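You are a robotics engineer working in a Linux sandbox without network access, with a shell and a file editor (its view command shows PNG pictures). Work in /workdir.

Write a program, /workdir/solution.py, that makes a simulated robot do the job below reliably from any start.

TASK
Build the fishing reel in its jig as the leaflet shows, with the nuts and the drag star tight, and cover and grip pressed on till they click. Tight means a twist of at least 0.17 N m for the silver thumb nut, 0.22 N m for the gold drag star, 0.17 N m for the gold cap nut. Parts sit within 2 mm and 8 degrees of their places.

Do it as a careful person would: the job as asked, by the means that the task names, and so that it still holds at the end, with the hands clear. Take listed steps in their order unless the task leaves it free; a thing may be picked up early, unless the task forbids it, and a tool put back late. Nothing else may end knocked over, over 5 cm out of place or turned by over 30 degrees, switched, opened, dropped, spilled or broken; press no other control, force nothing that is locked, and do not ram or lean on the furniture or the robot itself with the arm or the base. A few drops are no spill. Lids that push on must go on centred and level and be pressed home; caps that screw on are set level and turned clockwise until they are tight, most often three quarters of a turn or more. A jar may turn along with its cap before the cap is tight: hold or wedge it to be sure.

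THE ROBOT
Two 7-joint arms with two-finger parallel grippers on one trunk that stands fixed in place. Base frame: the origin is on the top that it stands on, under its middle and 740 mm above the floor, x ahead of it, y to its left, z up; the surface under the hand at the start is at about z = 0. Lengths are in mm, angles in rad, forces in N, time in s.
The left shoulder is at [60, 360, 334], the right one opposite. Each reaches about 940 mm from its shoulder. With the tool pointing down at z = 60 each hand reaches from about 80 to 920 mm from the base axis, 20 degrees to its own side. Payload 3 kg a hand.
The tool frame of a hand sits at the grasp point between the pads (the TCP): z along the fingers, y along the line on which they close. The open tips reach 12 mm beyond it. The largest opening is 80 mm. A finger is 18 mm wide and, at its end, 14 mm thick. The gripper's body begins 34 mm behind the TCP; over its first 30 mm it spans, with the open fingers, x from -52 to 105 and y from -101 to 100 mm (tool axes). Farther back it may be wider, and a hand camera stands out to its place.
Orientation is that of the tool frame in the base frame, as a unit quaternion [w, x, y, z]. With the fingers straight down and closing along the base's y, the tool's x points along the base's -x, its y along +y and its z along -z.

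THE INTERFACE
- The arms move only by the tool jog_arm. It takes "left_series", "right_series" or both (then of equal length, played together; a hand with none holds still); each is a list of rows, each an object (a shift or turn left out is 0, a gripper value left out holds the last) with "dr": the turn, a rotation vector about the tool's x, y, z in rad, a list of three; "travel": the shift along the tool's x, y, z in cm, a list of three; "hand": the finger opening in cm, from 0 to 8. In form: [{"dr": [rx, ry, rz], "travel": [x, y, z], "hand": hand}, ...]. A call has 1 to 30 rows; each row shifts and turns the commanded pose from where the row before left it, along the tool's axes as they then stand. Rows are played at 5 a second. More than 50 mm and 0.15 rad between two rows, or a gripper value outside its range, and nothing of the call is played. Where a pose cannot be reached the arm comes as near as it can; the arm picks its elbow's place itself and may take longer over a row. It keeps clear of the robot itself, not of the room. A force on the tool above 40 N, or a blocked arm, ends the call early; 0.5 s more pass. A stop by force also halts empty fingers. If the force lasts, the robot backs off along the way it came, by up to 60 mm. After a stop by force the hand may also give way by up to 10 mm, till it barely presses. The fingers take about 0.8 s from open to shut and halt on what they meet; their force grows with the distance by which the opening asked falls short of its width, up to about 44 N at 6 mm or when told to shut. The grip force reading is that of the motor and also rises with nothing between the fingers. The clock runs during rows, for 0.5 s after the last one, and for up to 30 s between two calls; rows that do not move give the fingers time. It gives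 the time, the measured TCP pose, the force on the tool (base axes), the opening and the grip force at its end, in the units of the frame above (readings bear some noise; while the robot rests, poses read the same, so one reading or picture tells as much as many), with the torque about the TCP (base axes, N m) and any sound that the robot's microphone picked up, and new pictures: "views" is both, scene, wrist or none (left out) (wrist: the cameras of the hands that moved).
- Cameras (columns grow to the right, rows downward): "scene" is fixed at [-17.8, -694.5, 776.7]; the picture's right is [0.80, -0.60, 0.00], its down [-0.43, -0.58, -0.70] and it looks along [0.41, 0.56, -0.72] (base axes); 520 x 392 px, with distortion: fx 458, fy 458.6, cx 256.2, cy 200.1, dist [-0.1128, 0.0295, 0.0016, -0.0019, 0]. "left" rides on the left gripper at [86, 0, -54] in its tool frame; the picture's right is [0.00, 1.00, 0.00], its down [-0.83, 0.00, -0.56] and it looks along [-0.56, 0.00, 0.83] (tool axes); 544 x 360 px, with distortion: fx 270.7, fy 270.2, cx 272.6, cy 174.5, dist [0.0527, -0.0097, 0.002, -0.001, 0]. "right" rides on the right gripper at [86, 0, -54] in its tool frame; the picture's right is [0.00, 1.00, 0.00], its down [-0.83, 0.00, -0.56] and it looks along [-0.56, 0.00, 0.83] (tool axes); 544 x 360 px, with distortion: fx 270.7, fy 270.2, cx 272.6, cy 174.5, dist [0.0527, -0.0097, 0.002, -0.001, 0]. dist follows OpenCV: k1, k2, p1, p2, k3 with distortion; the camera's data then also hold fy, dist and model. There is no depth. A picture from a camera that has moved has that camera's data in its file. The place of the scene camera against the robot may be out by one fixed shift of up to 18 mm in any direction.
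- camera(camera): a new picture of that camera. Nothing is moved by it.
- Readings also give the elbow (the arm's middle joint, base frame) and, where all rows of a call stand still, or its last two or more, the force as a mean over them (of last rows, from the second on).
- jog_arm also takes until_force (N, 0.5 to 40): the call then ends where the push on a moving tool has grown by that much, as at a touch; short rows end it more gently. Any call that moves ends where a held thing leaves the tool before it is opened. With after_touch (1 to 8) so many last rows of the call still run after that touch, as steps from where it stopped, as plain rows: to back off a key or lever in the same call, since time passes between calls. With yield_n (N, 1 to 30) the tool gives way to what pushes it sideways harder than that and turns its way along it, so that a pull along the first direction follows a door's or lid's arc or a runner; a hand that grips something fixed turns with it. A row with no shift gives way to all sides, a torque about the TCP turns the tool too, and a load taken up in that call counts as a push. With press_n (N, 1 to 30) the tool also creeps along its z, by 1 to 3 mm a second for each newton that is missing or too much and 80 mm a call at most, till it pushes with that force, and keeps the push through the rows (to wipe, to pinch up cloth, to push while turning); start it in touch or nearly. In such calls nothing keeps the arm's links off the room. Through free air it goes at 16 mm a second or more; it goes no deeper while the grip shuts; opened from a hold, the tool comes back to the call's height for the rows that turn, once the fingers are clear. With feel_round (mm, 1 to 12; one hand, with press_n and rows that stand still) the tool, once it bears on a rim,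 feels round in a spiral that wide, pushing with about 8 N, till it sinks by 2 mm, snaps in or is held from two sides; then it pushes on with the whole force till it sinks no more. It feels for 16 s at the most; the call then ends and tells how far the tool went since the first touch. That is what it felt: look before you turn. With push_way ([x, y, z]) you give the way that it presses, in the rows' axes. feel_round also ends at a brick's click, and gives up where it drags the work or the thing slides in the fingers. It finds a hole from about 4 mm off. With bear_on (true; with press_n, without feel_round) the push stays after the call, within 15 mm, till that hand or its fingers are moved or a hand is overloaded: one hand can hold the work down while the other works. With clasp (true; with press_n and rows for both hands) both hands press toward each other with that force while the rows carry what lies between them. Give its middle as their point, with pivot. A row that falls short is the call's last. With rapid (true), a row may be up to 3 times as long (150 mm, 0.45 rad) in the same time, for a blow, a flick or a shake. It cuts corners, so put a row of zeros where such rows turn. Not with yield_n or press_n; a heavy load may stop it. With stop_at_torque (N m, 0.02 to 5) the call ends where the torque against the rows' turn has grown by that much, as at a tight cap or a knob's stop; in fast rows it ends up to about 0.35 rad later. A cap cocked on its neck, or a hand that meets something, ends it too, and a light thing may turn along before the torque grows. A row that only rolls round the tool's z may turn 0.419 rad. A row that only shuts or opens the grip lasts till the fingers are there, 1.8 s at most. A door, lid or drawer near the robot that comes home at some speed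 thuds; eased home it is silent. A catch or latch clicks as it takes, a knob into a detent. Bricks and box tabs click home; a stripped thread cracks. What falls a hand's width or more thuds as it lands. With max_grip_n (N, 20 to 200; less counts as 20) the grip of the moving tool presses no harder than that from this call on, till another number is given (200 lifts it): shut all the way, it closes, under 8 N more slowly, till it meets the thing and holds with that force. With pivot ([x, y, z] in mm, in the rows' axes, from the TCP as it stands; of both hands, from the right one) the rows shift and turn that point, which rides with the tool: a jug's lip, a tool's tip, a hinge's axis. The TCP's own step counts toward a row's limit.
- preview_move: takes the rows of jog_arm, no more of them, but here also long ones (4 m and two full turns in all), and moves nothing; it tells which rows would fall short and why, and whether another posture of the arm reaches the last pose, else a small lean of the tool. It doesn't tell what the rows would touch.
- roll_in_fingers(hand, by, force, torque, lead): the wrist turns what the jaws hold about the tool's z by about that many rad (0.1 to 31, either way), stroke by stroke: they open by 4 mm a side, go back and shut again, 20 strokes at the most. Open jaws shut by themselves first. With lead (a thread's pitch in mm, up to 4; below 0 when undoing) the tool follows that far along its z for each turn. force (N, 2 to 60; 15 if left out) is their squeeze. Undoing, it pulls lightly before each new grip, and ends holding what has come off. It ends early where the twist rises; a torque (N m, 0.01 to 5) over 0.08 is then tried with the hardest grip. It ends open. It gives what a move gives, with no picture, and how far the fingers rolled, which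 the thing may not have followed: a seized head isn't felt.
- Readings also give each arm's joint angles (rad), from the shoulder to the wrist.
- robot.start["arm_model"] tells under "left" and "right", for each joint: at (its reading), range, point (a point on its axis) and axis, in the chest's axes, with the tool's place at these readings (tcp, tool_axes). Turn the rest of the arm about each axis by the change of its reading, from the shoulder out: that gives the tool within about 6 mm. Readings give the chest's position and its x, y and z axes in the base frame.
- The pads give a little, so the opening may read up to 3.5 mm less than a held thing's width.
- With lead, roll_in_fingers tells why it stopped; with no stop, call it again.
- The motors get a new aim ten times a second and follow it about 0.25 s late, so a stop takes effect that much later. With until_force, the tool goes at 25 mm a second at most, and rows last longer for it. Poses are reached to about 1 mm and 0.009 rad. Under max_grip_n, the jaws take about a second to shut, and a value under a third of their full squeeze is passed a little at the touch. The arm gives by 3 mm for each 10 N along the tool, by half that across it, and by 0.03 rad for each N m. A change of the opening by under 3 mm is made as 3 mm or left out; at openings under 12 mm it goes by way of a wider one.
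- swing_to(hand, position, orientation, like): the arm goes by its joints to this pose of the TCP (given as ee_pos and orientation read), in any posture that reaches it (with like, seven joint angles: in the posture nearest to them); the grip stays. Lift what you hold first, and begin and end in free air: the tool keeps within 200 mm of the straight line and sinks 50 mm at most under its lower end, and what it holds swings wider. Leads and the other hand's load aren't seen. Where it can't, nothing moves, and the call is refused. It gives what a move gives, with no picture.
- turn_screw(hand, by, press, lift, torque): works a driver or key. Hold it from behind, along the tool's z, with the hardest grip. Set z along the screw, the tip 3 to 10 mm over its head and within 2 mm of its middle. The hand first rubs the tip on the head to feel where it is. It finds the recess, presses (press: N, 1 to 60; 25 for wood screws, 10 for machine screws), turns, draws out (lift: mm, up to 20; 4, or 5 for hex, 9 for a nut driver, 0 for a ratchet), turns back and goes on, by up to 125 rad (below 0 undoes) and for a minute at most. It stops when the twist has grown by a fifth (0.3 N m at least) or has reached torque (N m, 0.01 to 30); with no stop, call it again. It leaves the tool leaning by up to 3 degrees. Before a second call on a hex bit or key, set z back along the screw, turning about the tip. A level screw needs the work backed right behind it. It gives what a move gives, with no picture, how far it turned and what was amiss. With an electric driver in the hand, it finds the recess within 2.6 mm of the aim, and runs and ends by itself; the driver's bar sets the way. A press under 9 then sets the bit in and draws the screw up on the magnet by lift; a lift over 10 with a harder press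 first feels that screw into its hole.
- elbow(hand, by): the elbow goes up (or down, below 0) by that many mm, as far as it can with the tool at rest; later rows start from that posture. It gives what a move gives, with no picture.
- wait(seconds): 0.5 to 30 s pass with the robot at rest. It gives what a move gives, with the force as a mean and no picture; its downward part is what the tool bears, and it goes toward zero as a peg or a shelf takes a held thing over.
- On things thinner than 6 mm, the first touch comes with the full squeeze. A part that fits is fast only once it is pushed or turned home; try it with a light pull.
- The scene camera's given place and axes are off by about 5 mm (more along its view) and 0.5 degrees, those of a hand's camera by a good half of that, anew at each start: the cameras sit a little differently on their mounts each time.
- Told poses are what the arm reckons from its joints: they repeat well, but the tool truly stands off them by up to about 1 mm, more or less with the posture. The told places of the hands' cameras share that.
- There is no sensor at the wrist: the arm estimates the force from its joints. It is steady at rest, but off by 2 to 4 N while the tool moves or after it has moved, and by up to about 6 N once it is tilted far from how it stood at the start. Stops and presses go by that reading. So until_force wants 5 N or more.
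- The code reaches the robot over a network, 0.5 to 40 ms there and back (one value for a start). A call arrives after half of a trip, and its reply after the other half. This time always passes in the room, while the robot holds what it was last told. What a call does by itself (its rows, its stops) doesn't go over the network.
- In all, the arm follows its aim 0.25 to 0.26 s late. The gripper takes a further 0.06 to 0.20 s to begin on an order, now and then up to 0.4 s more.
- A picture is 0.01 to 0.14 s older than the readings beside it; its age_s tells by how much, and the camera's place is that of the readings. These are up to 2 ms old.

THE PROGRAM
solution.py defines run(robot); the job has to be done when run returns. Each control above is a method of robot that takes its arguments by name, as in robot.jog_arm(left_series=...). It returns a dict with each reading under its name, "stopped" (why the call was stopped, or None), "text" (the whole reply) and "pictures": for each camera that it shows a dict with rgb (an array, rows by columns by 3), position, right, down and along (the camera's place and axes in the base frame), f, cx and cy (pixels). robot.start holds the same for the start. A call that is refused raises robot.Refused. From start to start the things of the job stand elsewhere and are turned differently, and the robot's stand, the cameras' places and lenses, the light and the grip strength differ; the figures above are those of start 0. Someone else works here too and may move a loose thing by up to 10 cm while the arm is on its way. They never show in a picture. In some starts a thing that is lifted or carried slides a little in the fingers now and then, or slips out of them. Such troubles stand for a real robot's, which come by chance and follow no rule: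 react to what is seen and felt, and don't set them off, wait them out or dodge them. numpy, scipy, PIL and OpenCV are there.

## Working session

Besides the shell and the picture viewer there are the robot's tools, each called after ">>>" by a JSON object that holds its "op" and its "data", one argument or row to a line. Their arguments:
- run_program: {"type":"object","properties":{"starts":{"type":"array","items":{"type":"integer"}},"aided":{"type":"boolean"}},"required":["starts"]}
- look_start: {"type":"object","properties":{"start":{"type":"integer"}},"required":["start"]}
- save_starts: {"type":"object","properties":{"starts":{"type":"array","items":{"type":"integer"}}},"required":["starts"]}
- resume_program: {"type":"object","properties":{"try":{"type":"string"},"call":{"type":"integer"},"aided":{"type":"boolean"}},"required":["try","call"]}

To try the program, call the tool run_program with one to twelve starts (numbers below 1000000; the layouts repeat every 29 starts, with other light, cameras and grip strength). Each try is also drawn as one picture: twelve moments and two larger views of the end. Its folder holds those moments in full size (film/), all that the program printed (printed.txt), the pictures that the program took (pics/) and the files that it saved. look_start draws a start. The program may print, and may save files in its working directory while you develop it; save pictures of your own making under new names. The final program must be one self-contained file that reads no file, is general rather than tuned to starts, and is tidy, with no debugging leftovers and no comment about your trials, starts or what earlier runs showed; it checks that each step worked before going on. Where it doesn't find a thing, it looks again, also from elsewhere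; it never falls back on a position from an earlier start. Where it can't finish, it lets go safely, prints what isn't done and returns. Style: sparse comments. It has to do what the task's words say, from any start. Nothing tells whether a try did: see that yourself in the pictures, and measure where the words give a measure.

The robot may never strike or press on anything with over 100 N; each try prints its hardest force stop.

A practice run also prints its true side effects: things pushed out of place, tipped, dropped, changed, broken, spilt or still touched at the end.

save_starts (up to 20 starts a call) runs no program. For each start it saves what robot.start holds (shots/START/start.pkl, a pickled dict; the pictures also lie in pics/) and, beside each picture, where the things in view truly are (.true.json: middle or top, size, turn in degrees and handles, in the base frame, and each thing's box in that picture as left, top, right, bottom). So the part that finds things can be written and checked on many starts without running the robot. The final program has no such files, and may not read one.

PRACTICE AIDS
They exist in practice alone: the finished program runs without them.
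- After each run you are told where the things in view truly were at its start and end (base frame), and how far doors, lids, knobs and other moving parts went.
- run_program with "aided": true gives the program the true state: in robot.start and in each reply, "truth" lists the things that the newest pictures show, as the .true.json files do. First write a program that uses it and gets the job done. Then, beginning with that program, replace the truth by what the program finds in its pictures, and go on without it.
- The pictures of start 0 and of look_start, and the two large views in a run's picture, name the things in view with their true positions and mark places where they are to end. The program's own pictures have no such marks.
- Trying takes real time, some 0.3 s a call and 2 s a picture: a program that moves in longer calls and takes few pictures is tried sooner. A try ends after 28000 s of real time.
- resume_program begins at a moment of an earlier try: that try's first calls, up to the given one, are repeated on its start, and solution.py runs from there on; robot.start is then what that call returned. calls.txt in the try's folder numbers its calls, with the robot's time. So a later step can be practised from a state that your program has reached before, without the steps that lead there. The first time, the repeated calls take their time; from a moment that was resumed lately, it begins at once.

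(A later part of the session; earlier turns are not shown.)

```bash
cd /workdir/dev; cat arm.py match.py
```

```text
CLUTTER, GENTLE, FIRM = 110.0, 20, 200


class Trouble(Exception):
    """A step did not go as planned."""


class Arm:
    def __init__(self, robot, readings, hand, room):
        self.robot, self.readings, self.hand, self.room = robot, readings, hand, room
        self.side = 1 if hand == "left" else -1
        self.chain = Chain(readings["arm_model"][hand], np.array(readings["chest position"]), readings["chest axes"])
        self.aim = self.tool
        self.mount, self.white = np.eye(4), white_of(readings["pictures"][hand])
        room.trunk.append(Thing("arm base", pose(self.chain.point[0] * [1, 1, 0])))
        self.other = self.load = self.load_pose = self.load_seen = self.load_gap = None
        rests = [pose([x, y * self.side, z], DOWN) for x, y, z in ((320, 360, 660), (390, 330, 380), (330, 40, 380))]
        self.rests = self.chain.solve(np.array(rests), swivel=0.0)[0]
        self.home = self.rests[0]

    def read(self, name):
        return np.array(self.readings[f"{self.hand}_{name}"])

    @property
    def tool(self):
        return pose(self.read("ee_pos"), Rotation.from_quat(self.read("orientation"), scalar_first=True).as_matrix())

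    @property
    def joints(self):
        return self.read("joint angles")

    @property
    def gap(self):
        return float(self.read("finger_gap"))

    @property
    def parked(self):
        return np.abs(self.joints - self.home).max() < 0.15

    def call(self, name, **arguments):
        try:
            reply = getattr(self.robot, name)(**arguments)
        except self.robot.Refused as refusal:
            raise Trouble(f"{name} was refused: {refusal}") from None
        self.readings.update(reply)
        return reply

    def look(self):
        picture = self.call("camera", camera=self.hand)["pictures"][self.hand]
        view = View(picture, self.hand, self.tool, self.gap, self.mount, self.white)
        clouds = [apply(self.tool, cloud) for cloud in finger_clouds(self.gap)] + [apply(self.other.tool, BODY_CORNERS)]
        for arm, count in ((self, 13), (self.other, 19)):
            _, balls, radii = link_balls(arm.chain, arm.joints)
            clouds += [ball + radius * OUTLOOKS[::5] for ball, radius in zip(balls[0, 1:count], radii[1:])]
        for cloud in clouds:
            view.cover(view.bare, cloud, 3)
        return view

    def path(self, goals, step, twist):
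        poses = [self.aim]
        for goal in goals:
            at = poses[-1]
            shift, rot = goal[:3, 3] - at[:3, 3], rotvec(at[:3, :3].T @ goal[:3, :3])
            n = int(max(1, np.ceil(np.linalg.norm(shift) / step - 0.01), np.ceil(np.linalg.norm(rot) / twist)))
            share = np.arange(1, n + 1)[:, None] / n
            poses += list(pose(at[:3, 3] + share * shift, at[:3, :3] @ turn(share * rot)))
        return np.array(poses)

    def jog(self, *goals, step=30.0, twist=0.14, rest=0, **options):
        """Straight moves through the goals; the reply tells whether they were stopped."""
        poses = self.path(goals, step, twist)
        rows = [{"dr": rotvec(move[:3, :3]).tolist(), "travel": (move[:3, 3] / 10).tolist()} for move in inv(poses[:-1]) @ poses[1:]]
        rows += [{"travel": [0, 0, 0]}] * rest
        for i in range(0, len(rows), 30):
            reply = self.call("jog_arm", **{f"{self.hand}_series": rows[i:i + 30]}, **options)
            if reply["stopped"]:
                poses = self.path(goals, 0.2, 0.003)
                poses = poses[[np.linalg.norm((poses - self.tool)[:, :3] * [60, 60, 60, 1], axis=(1, 2)).argmin()]]
                break
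        self.aim = poses[-1]
        if "measured" in (reply["stopped"] or "") or "press_n" in options or np.linalg.norm((self.aim - self.tool)[:3, 3]) > 15:
            self.aim = self.tool
        self.mind_load()
        return reply

    def move(self, *goals, **options):
        reply = self.jog(*goals, **options)
        if reply["stopped"] or np.linalg.norm(self.tool[:3, 3] - goals[-1][:3, 3]) > 4:
            raise Trouble(f"the {self.hand} arm did not get through: {reply['stopped'] or 'out of reach'}")

    def grip(self, gap, force=GENTLE):
        self.call("jog_arm", **{f"{self.hand}_series": [{"hand": float(np.clip(gap, 0, 80)) / 10}]}, max_grip_n=force)

    def mind_load(self):
        if self.load and self.gap < self.load_gap - 2:
            raise Trouble(f"the {self.load.kind} slipped out")

    def link_room(self, q, beside):
        """Distance of the arm from the walls, the tall things, itself and the other arm."""
        tools, balls, radii = link_balls(self.chain, q)
        moving, size = balls[:, 6:], radii[6:]
        room = [(np.minimum(self.room.wall_distance(moving), moving[..., 2] - 10) - size).min(1) - 5]
        tall = self.room.points([self.load])
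        tall = tall[tall[:, 2] > 40]
        room.append((cKDTree(tall).query(moving, distance_upper_bound=150)[0] - size).min(1))
        own = np.linalg.norm(balls[:, 13:, None] - balls[:, None, :7], axis=3) - radii[13:, None] - radii[:7]
        room.append(own.min((1, 2)))
        reach = hand_distance(into_tools(tools, balls[:, :15]), self.gap) - radii[:15]
        room.append(np.minimum(reach[:, :11].min(1), reach[:, 11:].min(1) + 12))
        far_tool, far, far_radii = link_balls(self.other.chain, beside)
        far = np.vstack([far[0], apply(far_tool[0], np.array([[0, -65, -70], [0, 65, -70], [85, 0, -65], [0, 0, -20]]))])
        far_radii = np.r_[far_radii, 58, 58, 32, 55]
        room.append((np.linalg.norm(moving[:, :, None] - far, axis=3) - size[:, None] - far_radii).min((1, 2)) - 10)
        room.append((hand_distance(into_tools(tools, far), self.gap) - far_radii).min(1) - 10)
        return np.min(room, 0)

    def postures(self, goals, swivels=(0.0, 0.6, -0.6, 1.2, -1.2)):
        """A posture for each tool pose, and its cost (infinite where there is none)."""
        best, cost = np.zeros((len(goals), 7)), np.full(len(goals), np.inf)
        for swivel in swivels:
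            todo = np.flatnonzero(cost > 0.3 + abs(swivel) / 2)
            if not len(todo):
                break
            q, slack = self.chain.solve(goals[todo], swivel=swivel)
            room = self.link_room(q, self.other.home)
            new = abs(swivel) / 2 + 6 * np.maximum(0, 0.25 - slack) + np.maximum(0, 25 - room) / 12
            new += np.maximum(0, 300 - np.linalg.norm((goals[todo, :3, 3] - self.chain.point[0])[:, :2], axis=1)) / 50
            new[(slack < 0.04) | (room < 2)] = np.inf
            better = new < cost[todo]
            best[todo[better]], cost[todo[better]] = q[better], new[better]
        return best, cost

    def free_room(self, q, beside):
        tools = self.chain.forward(q)[0]
        points = self.room.points([self.load])
        room = np.minimum(np.minimum(*self.room.hand_room(tools, self.gap, points)), self.link_room(q, beside) + 8)
        if self.load:
            held = from_tools(tools @ self.load_pose, self.load.shape.shell[::3])
            room = np.minimum(room, cKDTree(points).query(held, distance_upper_bound=30)[0].min(1) - 2)
            room = np.minimum(room, np.minimum(held[..., 2] - self.room.floor(held, 3), self.room.wall_distance(held)).min(1))
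        return room

    def route(self, goal):
        """Postures between which the arm can swing clear of everything, ending with the goal."""
        nodes = [self.joints, goal, *self.rests]
        for q in nodes[:2]:
            tool = self.chain.forward(q)[0][0]
            out = unit((tool[:3, 3] - self.chain.point[0]) * [1, 1, 0])
            lifted = [shifted(tool, up * Z + far * out) for up, far in product((50, 130, 230), (-50, 0, 60, 140))]
            lifted += [shifted(tool, -back * tool[:3, 2]) for back in (50, 130)]
            found, slack = self.chain.solve(np.array(lifted), q, rounds=25)
            nodes += list(found[slack > 0.03])
        nodes = np.array(nodes)
        room = self.free_room(nodes, self.other.joints)
        keep = (room > 12) | (np.arange(len(nodes)) < 2)
        nodes, need = nodes[keep], np.minimum(room[keep] - 1.5, 15)
        tools = self.chain.forward(nodes)[0]
        lowest = from_tools(tools @ self.load_pose, self.load.shape.corners)[..., 2].min(1) if self.load else np.inf
        depth = np.clip(CLUTTER - np.minimum(tools[:, 2, 3] - 15, lowest), 0, 30)
        across = np.linalg.norm(tools[:, None, :2, 3] - tools[:, :2, 3], axis=2)
        length, checked = np.linalg.norm(nodes[:, None] - nodes, axis=2) + 0.6 + across * (depth[:, None] + depth) / 2500, set()
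        while True:
            total, before = dijkstra(length, indices=0, return_predecessors=True)
            if np.isinf(total[1]):
                raise Trouble(f"the {self.hand} arm has no free way")
            path = [1]
            while path[0]:
                path.insert(0, before[path[0]])
            for a, b in set(zip(path, path[1:])) - checked:
                tools = self.chain.forward(nodes[[a, b]])[0]
                n = int(4 + np.linalg.norm(tools[0, :3, 3] - tools[1, :3, 3]) / 12 + np.abs(nodes[a] - nodes[b]).max() * 10)
                ends = np.minimum(np.arange(n)[:, None] * [1, -1] + [0, n - 1], 8) * 1.5 + need[[a, b]]
                between = self.free_room(np.linspace(nodes[a], nodes[b], n), self.other.joints)
                if (between < np.minimum(ends.min(1) - 1.5, 15)).any():
                    length[a, b] = length[b, a] = 0
                    break
                checked.add((a, b))
            else:
                return nodes[path[1:]]

    def travel(self, q, tool=None):
        stops = []
        for node in self.route(q):
            last = stops[-1] if stops else self.joints
            n = int(np.ceil(np.abs(node - last)[:6].max() / 0.9 + 1e-6))
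            stops += list(np.linspace(last, node, n + 1)[1:])
        for stop in stops:
            goal = self.chain.forward(stop)[0][0] if tool is None or stop is not stops[-1] else tool
            reply = self.call("swing_to", hand=self.hand, position=goal[:3, 3].tolist(), like=stop.tolist(),
                              orientation=Rotation.from_matrix(goal[:3, :3]).as_quat(scalar_first=True).tolist())
            self.aim = self.tool if reply["stopped"] else goal
            if reply["stopped"]:
                raise Trouble(f"the {self.hand} arm was stopped: {reply['stopped']}")
            self.mind_load()

    def park(self):
        if not self.parked:
            self.travel(self.home)
RANDOM = np.random.default_rng(1)


def match(shape, places, view):
    """For each place: the evidence that the picture gives, the most it could give, and how much is in free view."""
    local, n = (inv(view.frame) @ places).astype(np.float32), shape.detail
    rot, shift = local[:, :3, :3], local[:, None, :3, 3]
    eyes = -(shift @ rot)[:, 0] - shape.middle
    outlooks, which = np.unique((eyes @ OUTLOOKS.T).argmax(1), return_inverse=True)
    rows = np.array([shape.sketch(o) for o in outlooks])[which]
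    points = rows[..., :3] @ rot.mT + shift
    tip, way = points[:, n:], rows[:, n:, 3:6] @ rot.mT
    way = way[..., :2] * tip[..., 2:] - tip[..., :2] * way[..., 2:]
    slant = np.round(np.arctan2(way[..., 0], -way[..., 1]) * (8 / np.pi)).astype(int) % 8
    aside = (rows[:, :n, 3:6] @ places[:, 2, :3, None].astype(np.float32))[..., 0] < 0.55
    layer = np.hstack([2 * rows[:, :n, 6].astype(int) + aside, 12 + slant])
    row, column = view.cells(view.pixels(points))
    weight = rows[..., 7] * view.free[row, column]
    best = np.where(layer == 2 * SILVER + 1, 0.3, 1)
    return (weight * view.evidence[row, column, layer]).sum(1) / 100, (weight * best).sum(1), weight.sum(1) / rows[..., 7].sum(1)


def tally(shape, places, views):
    total, middles = np.zeros((3, len(places))), from_tools(places, shape.middle[None])[:, 0]
    for view in views:
        near = view.frames(middles, shape.radius)
        if near.any():
            total[:, near] += match(shape, places[near], view)
    return total


def gain(shape, places, views):
    evidence, _, shown = tally(shape, places, views)
    return evidence / (shown + 0.7)


def jolted(places, centre, spread, count):
    """Random neighbours of each place, turned about its own centre."""
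    places = np.repeat(places, count, 0)
    noise = RANDOM.normal(size=(len(places), 6)) * spread * RANDOM.uniform(0.2, 1.3, (len(places), 1))
    centres = places[:, :3, :3] @ centre + places[:, :3, 3]
    places[:, :3, :3] = turn(noise[:, 3:]) @ places[:, :3, :3]
    places[:, :3, 3] = centres + noise[:, :3] - places[:, :3, :3] @ centre
    return places


def climb(score, places, centre, spread, rounds=9, keep=8):
    """The best place that a narrowing random search finds near the given ones, and its score."""
    scores = score(places)
    for scale in np.geomspace(1, 0.12, rounds):
        best = np.argsort(-scores)[:keep]
        fresh = jolted(places[best], centre, scale * np.array(spread), 100 // len(best))
        places, scores = np.vstack([places[best], fresh]), np.r_[scores[best], score(fresh)]
    return places[scores.argmax()], scores.max()


def edge_terms(shape, place, view, reach):
    """The model's edge points in view, their offsets to the picture's edges, weights, and pixels per mm of shift."""
    index = shape.seen_edges(apply(inv(place), view.eye))[0]
    index = index[view.shows(apply(place, shape.point[index]))]
    points = apply(place, shape.point[index])
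    if not len(index):
        return points, np.zeros(0), np.zeros(0), points, np.zeros(0)
    pixels = view.project(points)
    slopes = np.stack([view.project(points + 0.01 * axis) - pixels for axis in (X, Y, Z)], 1) / 0.01
    along = (shape.tangent[index] @ place[:3, :3].T)[:, None] @ slopes
    normals = unit(along[:, 0])[:, ::-1] * [1, -1]
    offsets, strength = view.edge_offsets(pixels, normals, reach)
    span = np.minimum(shape.length[index] * np.linalg.norm(along[:, 0], axis=1) / 2, 1)
    weights = span * strength / (strength + 0.12) / (1 + (offsets / (0.25 * reach + 0.1)) ** 2)
    return points, offsets, weights, (slopes @ normals[..., None])[..., 0], span


def refine(shape, place, views, spread, reaches=(4, 3, 2, 1.5, 1.5), slack=0.3, mount_spread=None, axes=None):
    """Fit the model's edges to the pictures; each picture may be off by the slack, and the camera's mount may move."""
    slack, spread = np.broadcast_to(slack, len(views)), np.array(spread, float)
    free = np.r_[spread, np.zeros(6) if mount_spread is None else mount_spread, np.repeat(slack, 3)]
    stiffness, moved = 1 / np.maximum(free, 1e-6) ** 2, np.zeros(len(free))
    for reach in reaches:
        normal, pull = np.diag(stiffness), -stiffness * moved
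        frame = pose(apply(place, shape.middle)) if axes is None else axes
        for k, view in enumerate(views):
            own = slice(12 + 3 * k, 15 + 3 * k)
            points, offsets, weights, slope, _ = edge_terms(shape, shifted(place, moved[own]), view, reach)
            jac = np.zeros((len(points), len(free)))
            jac[:, own] = slope
            jac[:, :3], jac[:, 3:6] = (v @ frame[:3, :3] for v in (slope, np.cross(points - frame[:3, 3], slope)))
            jac[:, 6:9], jac[:, 9:12] = (-v @ view.frame[:3, :3] for v in (slope, np.cross(points - view.eye, slope)))
            normal += jac.T @ (jac * weights[:, None])
            pull += jac.T @ (weights * offsets)
        step = np.linalg.solve(normal, pull)
        moved += step
        place = frame @ pose(step[:3], turn(step[3:6])) @ inv(frame) @ place
        if mount_spread is not None:
            views[0].mount[:] = views[0].mount @ pose(step[6:9], turn(step[9:12]))
    return place
```

```bash
cd /workdir/dev; cat find.py scout.py bench.py
```

```text
FLAT = np.array([1, 1, 0, 0, 0, 0.01])


def total(shape, places, views):
    return tally(shape, places, views)[0]


def find_fixture(kind, xs, ys, yaws, views, stance=np.eye(4)):
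    shape, grid = shape_of(kind), lattice(xs, ys, deg(yaws)).reshape(-1, 3)
    places = pose(grid * [1, 1, 0]) @ spin(grid[:, 2]) @ stance
    place, _ = climb(lambda p: total(shape, p, views), places, np.zeros(3), 10 * FLAT, 14)
    return Thing(kind, refine(shape, place, views, 8 * FLAT, (8, 8, 6, 6, 4, 3, 2, 1.5), 0.7))


def find_mat(views, centre):
    """The corners of the mat: walls stand at its far and left sides."""
    reach, corners = np.arange(0, 900, 3), np.zeros((2, 2))
    for corner, axis, sign, across in ((1, 0, 1, 450), (1, 1, 1, 150), (0, 1, -1, 150)):
        cells = lattice(sign * reach, np.arange(-across, across, 10), [0])[:, :, 0][..., [axis, 1 - axis, 2]] + centre
        other = sum(view.evidence[view.cells(view.project(cells))][..., 2 * OTHER + 1] * 1.0 * view.shows(cells) for view in views)
        corners[corner, axis] = centre[axis] + sign * reach[np.cumsum(other.sum(1)).argmin()]
    return corners


def quality(thing, views):
    """How well the pictures bear the thing out, and in how many of them it shows."""
    evidence, most, shown = tally(thing.shape, thing.pose[None], views)[:, 0]
    return evidence / max(most, 1), shown


def convincing(part, views):
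    faint = part.kind == "black washer" or part.kind == "pillar" and abs(part.pose[2, 2]) > 0.8
    fit, shown = quality(part, views)
    return fit > (0.15 if faint else 0.4) and shown > 0.4


def sharpness(shape, place, views):
    """How closely the model's edges lie on those of the pictures."""
    terms = [edge_terms(shape, place, view, 1.5) for view in views]
    return sum(t[2].sum() for t in terms) / max(sum(t[4].sum() for t in terms), 1)


def calibrate(jig, views):
    """Fit the jig and the place of one hand's camera to each other."""
    mount, fits = views[0].mount, []

    def for_mounts(mounts):
        return sum(match(jig.shape, view.frame @ inv(view.told @ mounts) @ place, view)[0] for view in views)

    for quarter in range(4):
        place, mount[:] = jig.pose @ spin(quarter * np.pi / 2), np.eye(4)
        for size in (1, 0.5):
            place = climb(lambda p: total(jig.shape, p, views), place[None], np.zeros(3), 3 * size * FLAT, 6)[0]
            mount[:] = climb(for_mounts, mount[None].copy(), np.zeros(3), size * np.array([2, 2, 3, 0.004, 0.004, 0.004]), 6)[0]
        place = refine(jig.shape, place, views, 3 * FLAT, (4, 3, 3, 2, 2, 1.5, 1.5, 1.5), 0.3, (3, 3, 5, 0.01, 0.01, 0.01))
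        fits.append((sharpness(jig.shape, place, views), place, mount.copy()))
    fit, jig.pose, mount[:] = max(fits, key=lambda f: f[0])
    return fit


def guesses(shape, usual, views, room, count):
    """Random resting places that put a point of the body on a pixel of its material."""
    downs = shape.rests[RANDOM.integers(len(shape.rests), size=count)]
    downs[:count // 2] = usual
    stood = unit(np.cross(downs, -Z) + 1e-6 * X) * np.arccos(-downs[:, 2:])
    leans = RANDOM.normal(size=(count, 3)) * [0.25, 0.25, 0] * RANDOM.integers(2, size=(count, 1))
    rots = turn(leans) @ turn(RANDOM.uniform(0, 7, (count, 1)) * Z) @ turn(stood)
    picks = RANDOM.integers(len(shape.skin), size=(count, 24))
    picks = picks[np.arange(count), np.minimum(shape.skin_normal[picks] @ rots[:, 2, :, None], 0.6).argmax(1)[:, 0]]
    spots, lowest = (rots @ shape.skin[picks, :, None])[..., 0], (rots[:, 2] @ shape.corners.T).min(1)
    places = []
    for material in np.unique(shape.skin_material):
        found = [np.argwhere((view.evidence[..., 2 * material] > 20) & (view.free > 0)) for view in views]
        owner, pixels = np.repeat(np.arange(len(views)), [len(f) for f in found]), np.vstack(found)[:, ::-1]
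        ours = np.flatnonzero(shape.skin_material[picks] == material)
        drawn = RANDOM.integers(max(len(pixels), 1), size=len(ours))
        for k in np.unique(owner[drawn] if len(pixels) else []):
            which, eye, rays = ours[owner[drawn] == k], views[k].eye, views[k].rays(pixels[drawn[owner[drawn] == k]])
            height = points = spots[which, 2] - lowest[which]
            for _ in range(2):
                points = eye + rays * ((height - eye[2]) / np.minimum(rays[:, 2], -0.1))[:, None]
                height = spots[which, 2] - lowest[which] + room.floor(points) + RANDOM.exponential(2, len(which))
            places.append(pose(points - spots[which], rots[which])[room.on_bench(points)])
    return np.vstack(places + [np.zeros((0, 4, 4))])


def merit(kind, places, views, room):
    """The pictures' evidence for each place, less a share where the body would float, sink or lean."""
    shape = shape_of(kind)
    corners = from_tools(places, shape.corners[::max(1, len(shape.corners) // 30)])
    gap = (corners[..., 2] - room.floor(corners, -3)).min(1)
    lean = np.arccos(np.clip((-places[:, 2, :3] @ np.vstack([shape.rests, -Z]).T).max(1), -1, 1))
    doubt = 0.03 * np.maximum(-gap - 1, 0) + 0.01 * np.maximum(gap - 1, 0) + lean * shape.high[2] / 250
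    doubt += 0.02 * np.minimum(tilt_of(places), 1.5) + ~room.on_bench(corners).all(1)
    evidence, most, shown = tally(shape, places, views)
    return (evidence - doubt * most) / (shown + 0.7)


def settle(part, views, room, slack=0.4):
    """Fit a loose part's edges; one that has nothing to lean on, or all but rests on a face, is set square."""
    shape = part.shape
    part.pose = refine(shape, part.pose, views, (2, 2, 2, 0.15, 0.15, 0.15), slack=slack)
    down = max(np.vstack([shape.rests, -Z]), key=lambda d: -part.pose[2, :3] @ d)
    square = Thing(part.kind, pose(part.middle, align(part.pose[:3, :3] @ down, -Z)) @ pose(-part.middle) @ part.pose)
    floor = room.plain_floor(square, part)
    lean = np.arccos(np.clip(-part.pose[2, :3] @ down, -1, 1))
    if np.abs(down).max() > 0.999 and lean < (0.05 if floor is None else 0.3):
        if floor is not None:
            square.pose[2, 3] += floor - apply(square.pose, shape.corners)[:, 2].min()
        part.pose = refine(shape, square.pose, views, (1, 1, 1 if floor is None else 0.2, 0, 0, 0.1), (3, 2, 1.5, 1.5), slack)
    part.score = merit(part.kind, part.pose[None], views, room)[0] * (0.3 + sharpness(shape, part.pose, views))
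    return part


def seated(kind, views, room, near):
    """Parts that stand on their pegs on the boards: there is no doubt what they are."""
    found = []
    for seat in room.seats(kind):
        part = Thing(kind, pose(seat))
        if near is None or np.linalg.norm(part.middle - near) < 30:
            part.pose = climb(lambda p: total(part.shape, p, views), part.pose[None], np.zeros(3), 1.5 * FLAT, 5)[0]
            if quality(part, views)[0] > 0.1:
                found.append(settle(part, views, room))
                part.score += 1000
    return found


def candidates(kind, views, room, number, near):
    shape, found = shape_of(kind), seated(kind, views, room, near)
    places = guesses(shape, usual_down(kind), views, room, 4000)
    middles = from_tools(places, shape.middle[None])[:, 0]
    scores = merit(kind, places, views, room)
    if near is not None:
        scores[np.linalg.norm(middles - near, axis=1) > 15 + shape.radius / 2] = -np.inf
    for _ in range(number):
        if not (scores > 0).any():
            break
        close = np.linalg.norm(middles - middles[scores.argmax()], axis=1) < max(16, 0.7 * shape.radius)
        own = [view for view in views if view.frames(middles[scores.argmax()], shape.radius)]
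        spread, fits = np.repeat([2 + shape.radius / 12, 0.25], 3), []
        for group in (close & (tilt_of(places) < 0.8), close & (tilt_of(places) >= 0.8)):
            if group.any():
                fits.append(climb(lambda p: merit(kind, p, own, room), places[group], shape.middle, spread, 12))
        found += [settle(Thing(kind, place), own, room) for place, score in fits if score > 0.7 * max(f[1] for f in fits)]
        scores[close] = -np.inf
    return [part for part in found if not any(part.meets(t) for t in (room.leaflet, *room.trunk, *room.parts))
            and convincing(part, views)]


def find_parts(kinds, views, room, near=None):
    """The likeliest place for each of these parts, among what the pictures show and nothing known explains."""
    for view in views:
        view.screen(room.things())
        outside = np.ones_like(view.free)
        view.cover(outside, lattice(*(room.mat + [[0, 15], [0, 0]]).T, [0, 25]).reshape(-1, 3), 0)
        view.free[outside > 0] = 0
    found = [thing for kind in set(kinds) for thing in candidates(kind, views, room, 2 if kind in LARGE else 6, near)]
    found, sites = sorted(found, key=lambda t: -t.score), []
    table = np.zeros((len(kinds), len(found) + len(kinds)))
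    picks = {}
    for thing in found:
        site = next((i for i, other in enumerate(sites) if thing.meets(other)), len(sites))
        sites += [thing] * (site == len(sites))
        for row in np.flatnonzero(np.array(kinds) == thing.kind):
            if thing.score > table[row, site]:
                table[row, site], picks[row, site] = thing.score, thing
    return [picks[pair] for pair in zip(*linear_sum_assignment(-table)) if pair in picks]
class Scout:
    """Chooses where the hand cameras look from."""

    def __init__(self, arms, room):
        self.arms, self.room = arms, room

    def sees(self, arm, q, tools, points, screens):
        """For each tool pose, which points its camera has in free view."""
        eyes = from_tools(tools, CAMERA[None])
        p = into_tools(tools, points) - CAMERA
        depth = p @ CAMERA_AXIS
        down = p @ np.cross(CAMERA_AXIS, Y)
        seen = (np.abs(p[..., 1]) < 0.9 * depth) & (down > -0.58 * depth) & (down < 0.24 * depth)
        _, own, radii = link_balls(arm.chain, q)
        far = link_balls(arm.other.chain, arm.other.home)[1][0]
        ways = unit(points - eyes)
        for ball, radius in [*zip(own[:, :11].swapaxes(0, 1), radii), *zip(far[:6], radii)]:
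            to_ball = ball.reshape(-1, 1, 3) - eyes
            along = np.clip((to_ball * ways).sum(2), 0, np.linalg.norm(points - eyes, axis=2))
            seen &= np.linalg.norm(to_ball - along[..., None] * ways, axis=2) > radius
        for thing in screens:
            back = inv(thing.pose)
            for row, eye in zip(seen, eyes):
                row[row] = ~thing.shape.hides(apply(back, points[row]), apply(back, eye[0]))
        return seen

    def stances(self, arm, tools, swivels):
        """Those of the tool poses that the arm can take, with postures and costs."""
        q, cost = arm.postures(tools, swivels)
        ok = np.isfinite(cost)
        if ok.any():
            ok[ok] = arm.free_room(q[ok], arm.other.home) > 12
        return tools[ok], q[ok], cost[ok], ok

    def bench_cells(self):
        cells = np.array(list(product(range(35, 630, 30), range(-570, 700, 30), [10.0])))
        keep = (self.room.wall_distance(cells) > 10) & (np.linalg.norm(cells[:, :2], axis=1) > 65)
        for arm in self.arms:
            keep &= np.linalg.norm((cells - arm.chain.point[0])[:, :2], axis=1) > 105
        beside = apply(inv(self.room.leaflet.pose), cells)
        return cells[keep & self.room.on_bench(cells) & ((beside[:, 0] < -5) | (np.abs(beside[:, 2]) > 215))]

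    def survey(self, times=2, offset=0.0):
        """Pictures that show each spot of the bench so many times."""
        cells, options, seen = self.bench_cells(), [], []
        for arm in self.arms:
            targets = product(np.arange(120, 560, 85) + offset, arm.side * (np.arange(-40, 560, 85) + offset), [0])
            tools = np.vstack([view_poses(t, [310], [3, 22], range(0, 360, 45)) for t in np.array(list(targets))])
            tools, q, cost, _ = self.stances(arm, tools, (0.0,))
            ways = from_tools(tools, CAMERA[None]) - cells
            clear = self.sees(arm, q, tools, cells, [self.room.leaflet, *self.room.trunk])
            seen.append(clear & (np.linalg.norm(ways, axis=2) < 430))
            options += zip([arm] * len(q), tools, q, cost)
        seen, costs = np.vstack(seen), np.array([o[3] for o in options])
        eyes = np.array([apply(o[1], CAMERA) for o in options])
        wanted, chosen = np.full(len(cells), times), []
        while True:
            gain = seen @ np.maximum(wanted, 0) ** 0.5 / (1 + costs / 3)
            best = gain.argmax()
            if gain[best] < 1.5:
                break
            chosen.append(options[best])
            wanted -= seen[best]
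            seen[np.linalg.norm(eyes - eyes[best], axis=1) < 70] &= ~seen[best]
        views = []
        while chosen:
            arm, tool, q, _ = chosen.pop(int(np.argmin([np.linalg.norm(o[2] - o[0].joints) + 9 * o[0].side for o in chosen])))
            views += self.look_from(arm, tool, q)
        return views

    def look_from(self, arm, tool, q):
        try:
            arm.other.park()
            arm.travel(q, tool)
        except Trouble:
            return []
        return [arm.look()]

    def look_at(self, target, distance=150, earlier=(), slope=15, arms=None, without=()):
        """A close picture of the target, from another side than the earlier ones."""
        target, options = np.array(target, float), []
        distances, slopes = distance + np.array([0, 40, 90, 170]), np.clip(slope + np.array([0, -14, 14]), 0, 55)
        tools = view_poses(target, distances, slopes, range(0, 360, 30))
        price = np.array([0.7 * i + 0.3 * (j > 0) for i, j, _ in product(range(4), range(3), range(12))])
        ways = unit(from_tools(tools, CAMERA[None])[:, 0] - target)
        for view in earlier:
            price += 6 * np.maximum(0, deg(45) - np.arccos(np.clip(ways @ unit(view.eye - target), -1, 1)))
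        rim = target + np.vstack([12 * np.eye(3), -12 * np.eye(3)[:2]])
        screens = [t for t in self.room.things(without) if np.linalg.norm(t.middle - target) < 120 + t.shape.radius]
        for arm in arms or self.arms:
            free, q, cost, ok = self.stances(arm, tools, (0.0, 0.7, -0.7))
            if len(q):
                hidden = 1 - self.sees(arm, q, free, rim, screens).mean(1)
                cost += price[ok] + 6 * hidden + 0.15 * np.linalg.norm(q - arm.joints, axis=1)
                options += [(c + 0.4 * (not arm.other.parked), arm, t, p) for c, t, p in zip(cost, free, q)]
        for _, arm, tool, q in sorted(options, key=lambda o: o[0])[:4]:
            for view in self.look_from(arm, tool, q):
                return [view]
        return []
class Bench:
    """Keeps track of where things are."""

    def __init__(self, arms, room):
        self.arms, self.room, self.scout = arms, room, Scout(arms, room)
        self.missing = LARGE + SMALL

    def overview(self, shift):
        views = []
        for arm in self.arms:
            for x, y, headings in ((310, 230, [0, 20, -20]), (430, 300, [90, -90, 180])):
                tools = view_poses(np.array([x + shift, arm.side * (y + shift), 0.0]), [480, 430], [10, 0], headings)
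                for tool, q in list(zip(*self.scout.stances(arm, tools, (0.0,))[:2]))[:1]:
                    views += self.scout.look_from(arm, tool, q)
        return views

    def find_fixtures(self, views):
        room, (x, y) = self.room, self.room.jig.pose[:2, 3]
        for view in views:
            view.screen([room.jig, *room.trunk])
        room.boards = [find_fixture(kind, x + np.arange(-90, 220, 15), y + side * np.arange(180, 400, 15), (-10, 0, 10), views)
                       for kind, side in (("left board", 1), ("right board", -1))]
        room.leaflet = find_fixture("leaflet", x + np.arange(100, 330, 15), y + np.arange(-200, 200, 15), (-8, 0, 8), views,
                                    pose(rot=turn(X * np.pi / 2)))
        for view in views:
            view.screen([room.jig, room.leaflet, *room.trunk])
        room.mat = find_mat(views, room.jig.pose[:3, 3])

    def learn(self):
        room, views = self.room, []
        for arm in self.arms:
            arm.jog(shifted(arm.tool, Z * max(0, 400 - arm.tool[2, 3])))
        for arm in sorted(self.arms, key=lambda a: a.side * a.tool[1, 3]):
            arm.park()
        for shift in (0, -50, 50):
            views += self.overview(shift)
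            room.jig = find_fixture("jig", range(150, 480, 12), range(-250, 350, 12), (0, 30, 60), views)
            if quality(room.jig, views)[0] > 0.45:
                break
        else:
            raise Trouble("the jig is not to be seen")
        self.find_fixtures(views)
        for arm in self.arms:
            close = []
            for distance, slope in [(190, 35), (190, 35), (180, 10), (260, 45), (190, 35), (230, 25), (200, 45), (200, 20)]:
                close += self.scout.look_at(room.jig.pose[:3, 3] + 60 * Z, distance, close, slope, [arm], [room.jig])
                if len(close) >= 5 and calibrate(room.jig, close) > 0.3:
                    break
            else:
                raise Trouble("the jig does not look as it should")
        self.find_fixtures(views)
        self.search()

    def claim(self, views):
        """Look for the missing parts in these pictures."""
        for _ in range(3 if views else 0):
            for kinds in [[kind] for kind in LARGE if kind in self.missing] + [[kind for kind in self.missing if kind in SMALL]]:
                for part in find_parts(kinds, views, self.room) if kinds else ():
                    self.room.parts.append(part)
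                    self.missing.remove(part.kind)

    def search(self, near=None):
        if near is not None:
            views = []
            for _ in range(3):
                views += self.scout.look_at([*near[:2], 10], 300, views, 20)
            self.claim(views)
        for offset in (0, 40, 20):
            if self.missing:
                self.claim(self.scout.survey(offset=offset))

    def lose(self, part):
        self.room.parts.remove(part)
        self.missing.append(part.kind)

    def shown(self, thing, views):
        for view in views:
            view.screen(self.room.things([thing]), thing)
        return quality(thing, views)

    def review(self, views, target=None):
        """Search anew for any part that these pictures show to be gone."""
        for part in list(self.room.parts):
            fit, shown = self.shown(part, views)
            if part is not target and shown > 0.7 and fit < 0.05:
                self.lose(part)
                self.search(part.middle)
                raise Trouble(f"the {part.kind} was moved")

    def inspect(self, part):
        """Find the part afresh in close pictures, and return them."""
        views = []
        for slope in (40, 15, 40)[:2 + (self.room.plain_floor(part, part) is None or tilt_of(part.pose) > 0.1)]:
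            views += self.scout.look_at(part.middle, 150 + part.shape.radius, views, slope, without=[part])
        self.lose(part)
        for found in find_parts([part.kind], views, self.room, part.middle) if views else ():
            self.shown(found, views)
            part.pose = settle(found, views, self.room).pose
            self.missing.remove(part.kind)
            self.room.parts.append(part)
            self.review(views, part)
            return views
        self.search(part.middle)
        raise Trouble(f"the {part.kind} was not where it had been seen")

    def stereo(self, arm, tool, q, target, without=()):
        """Two pictures of the target with the hand turned alike: one from aside, then one from the tool pose."""
        shifts = lattice(range(-75, 76, 25), range(-75, 76, 25), [10, 40, 80, 120]).reshape(-1, 3)
        tools = shifted(tool, np.vstack([np.zeros(3), shifts]))
        joints, slack = arm.chain.solve(tools, q, rounds=20)
        ways = unit(from_tools(tools, CAMERA[None])[:, 0] - target)
        rim = target + np.vstack([14 * np.eye(3), -14 * np.eye(3)[:2]])
        screens = [t for t in self.room.things(without) if np.linalg.norm(t.middle - target) < 120 + t.shape.radius]
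        worth = np.minimum(np.arccos(np.clip(ways @ ways[0], -1, 1)), 0.55) + 0.3 * ways[:, 2]
        worth += self.scout.sees(arm, joints, tools, rim, screens).mean(1) - np.linalg.norm(tools[:, :3, 3] - target, axis=1) / 600
        worth[(slack < 0.05) | (arm.free_room(joints, arm.other.home) < 18)] = -np.inf
        views = self.scout.look_from(arm, tools[worth.argmax()], joints[worth.argmax()]) if worth.max() > -np.inf else []
        arm.other.park()
        arm.travel(joints[0], tool)
        return views + [arm.look()]
```

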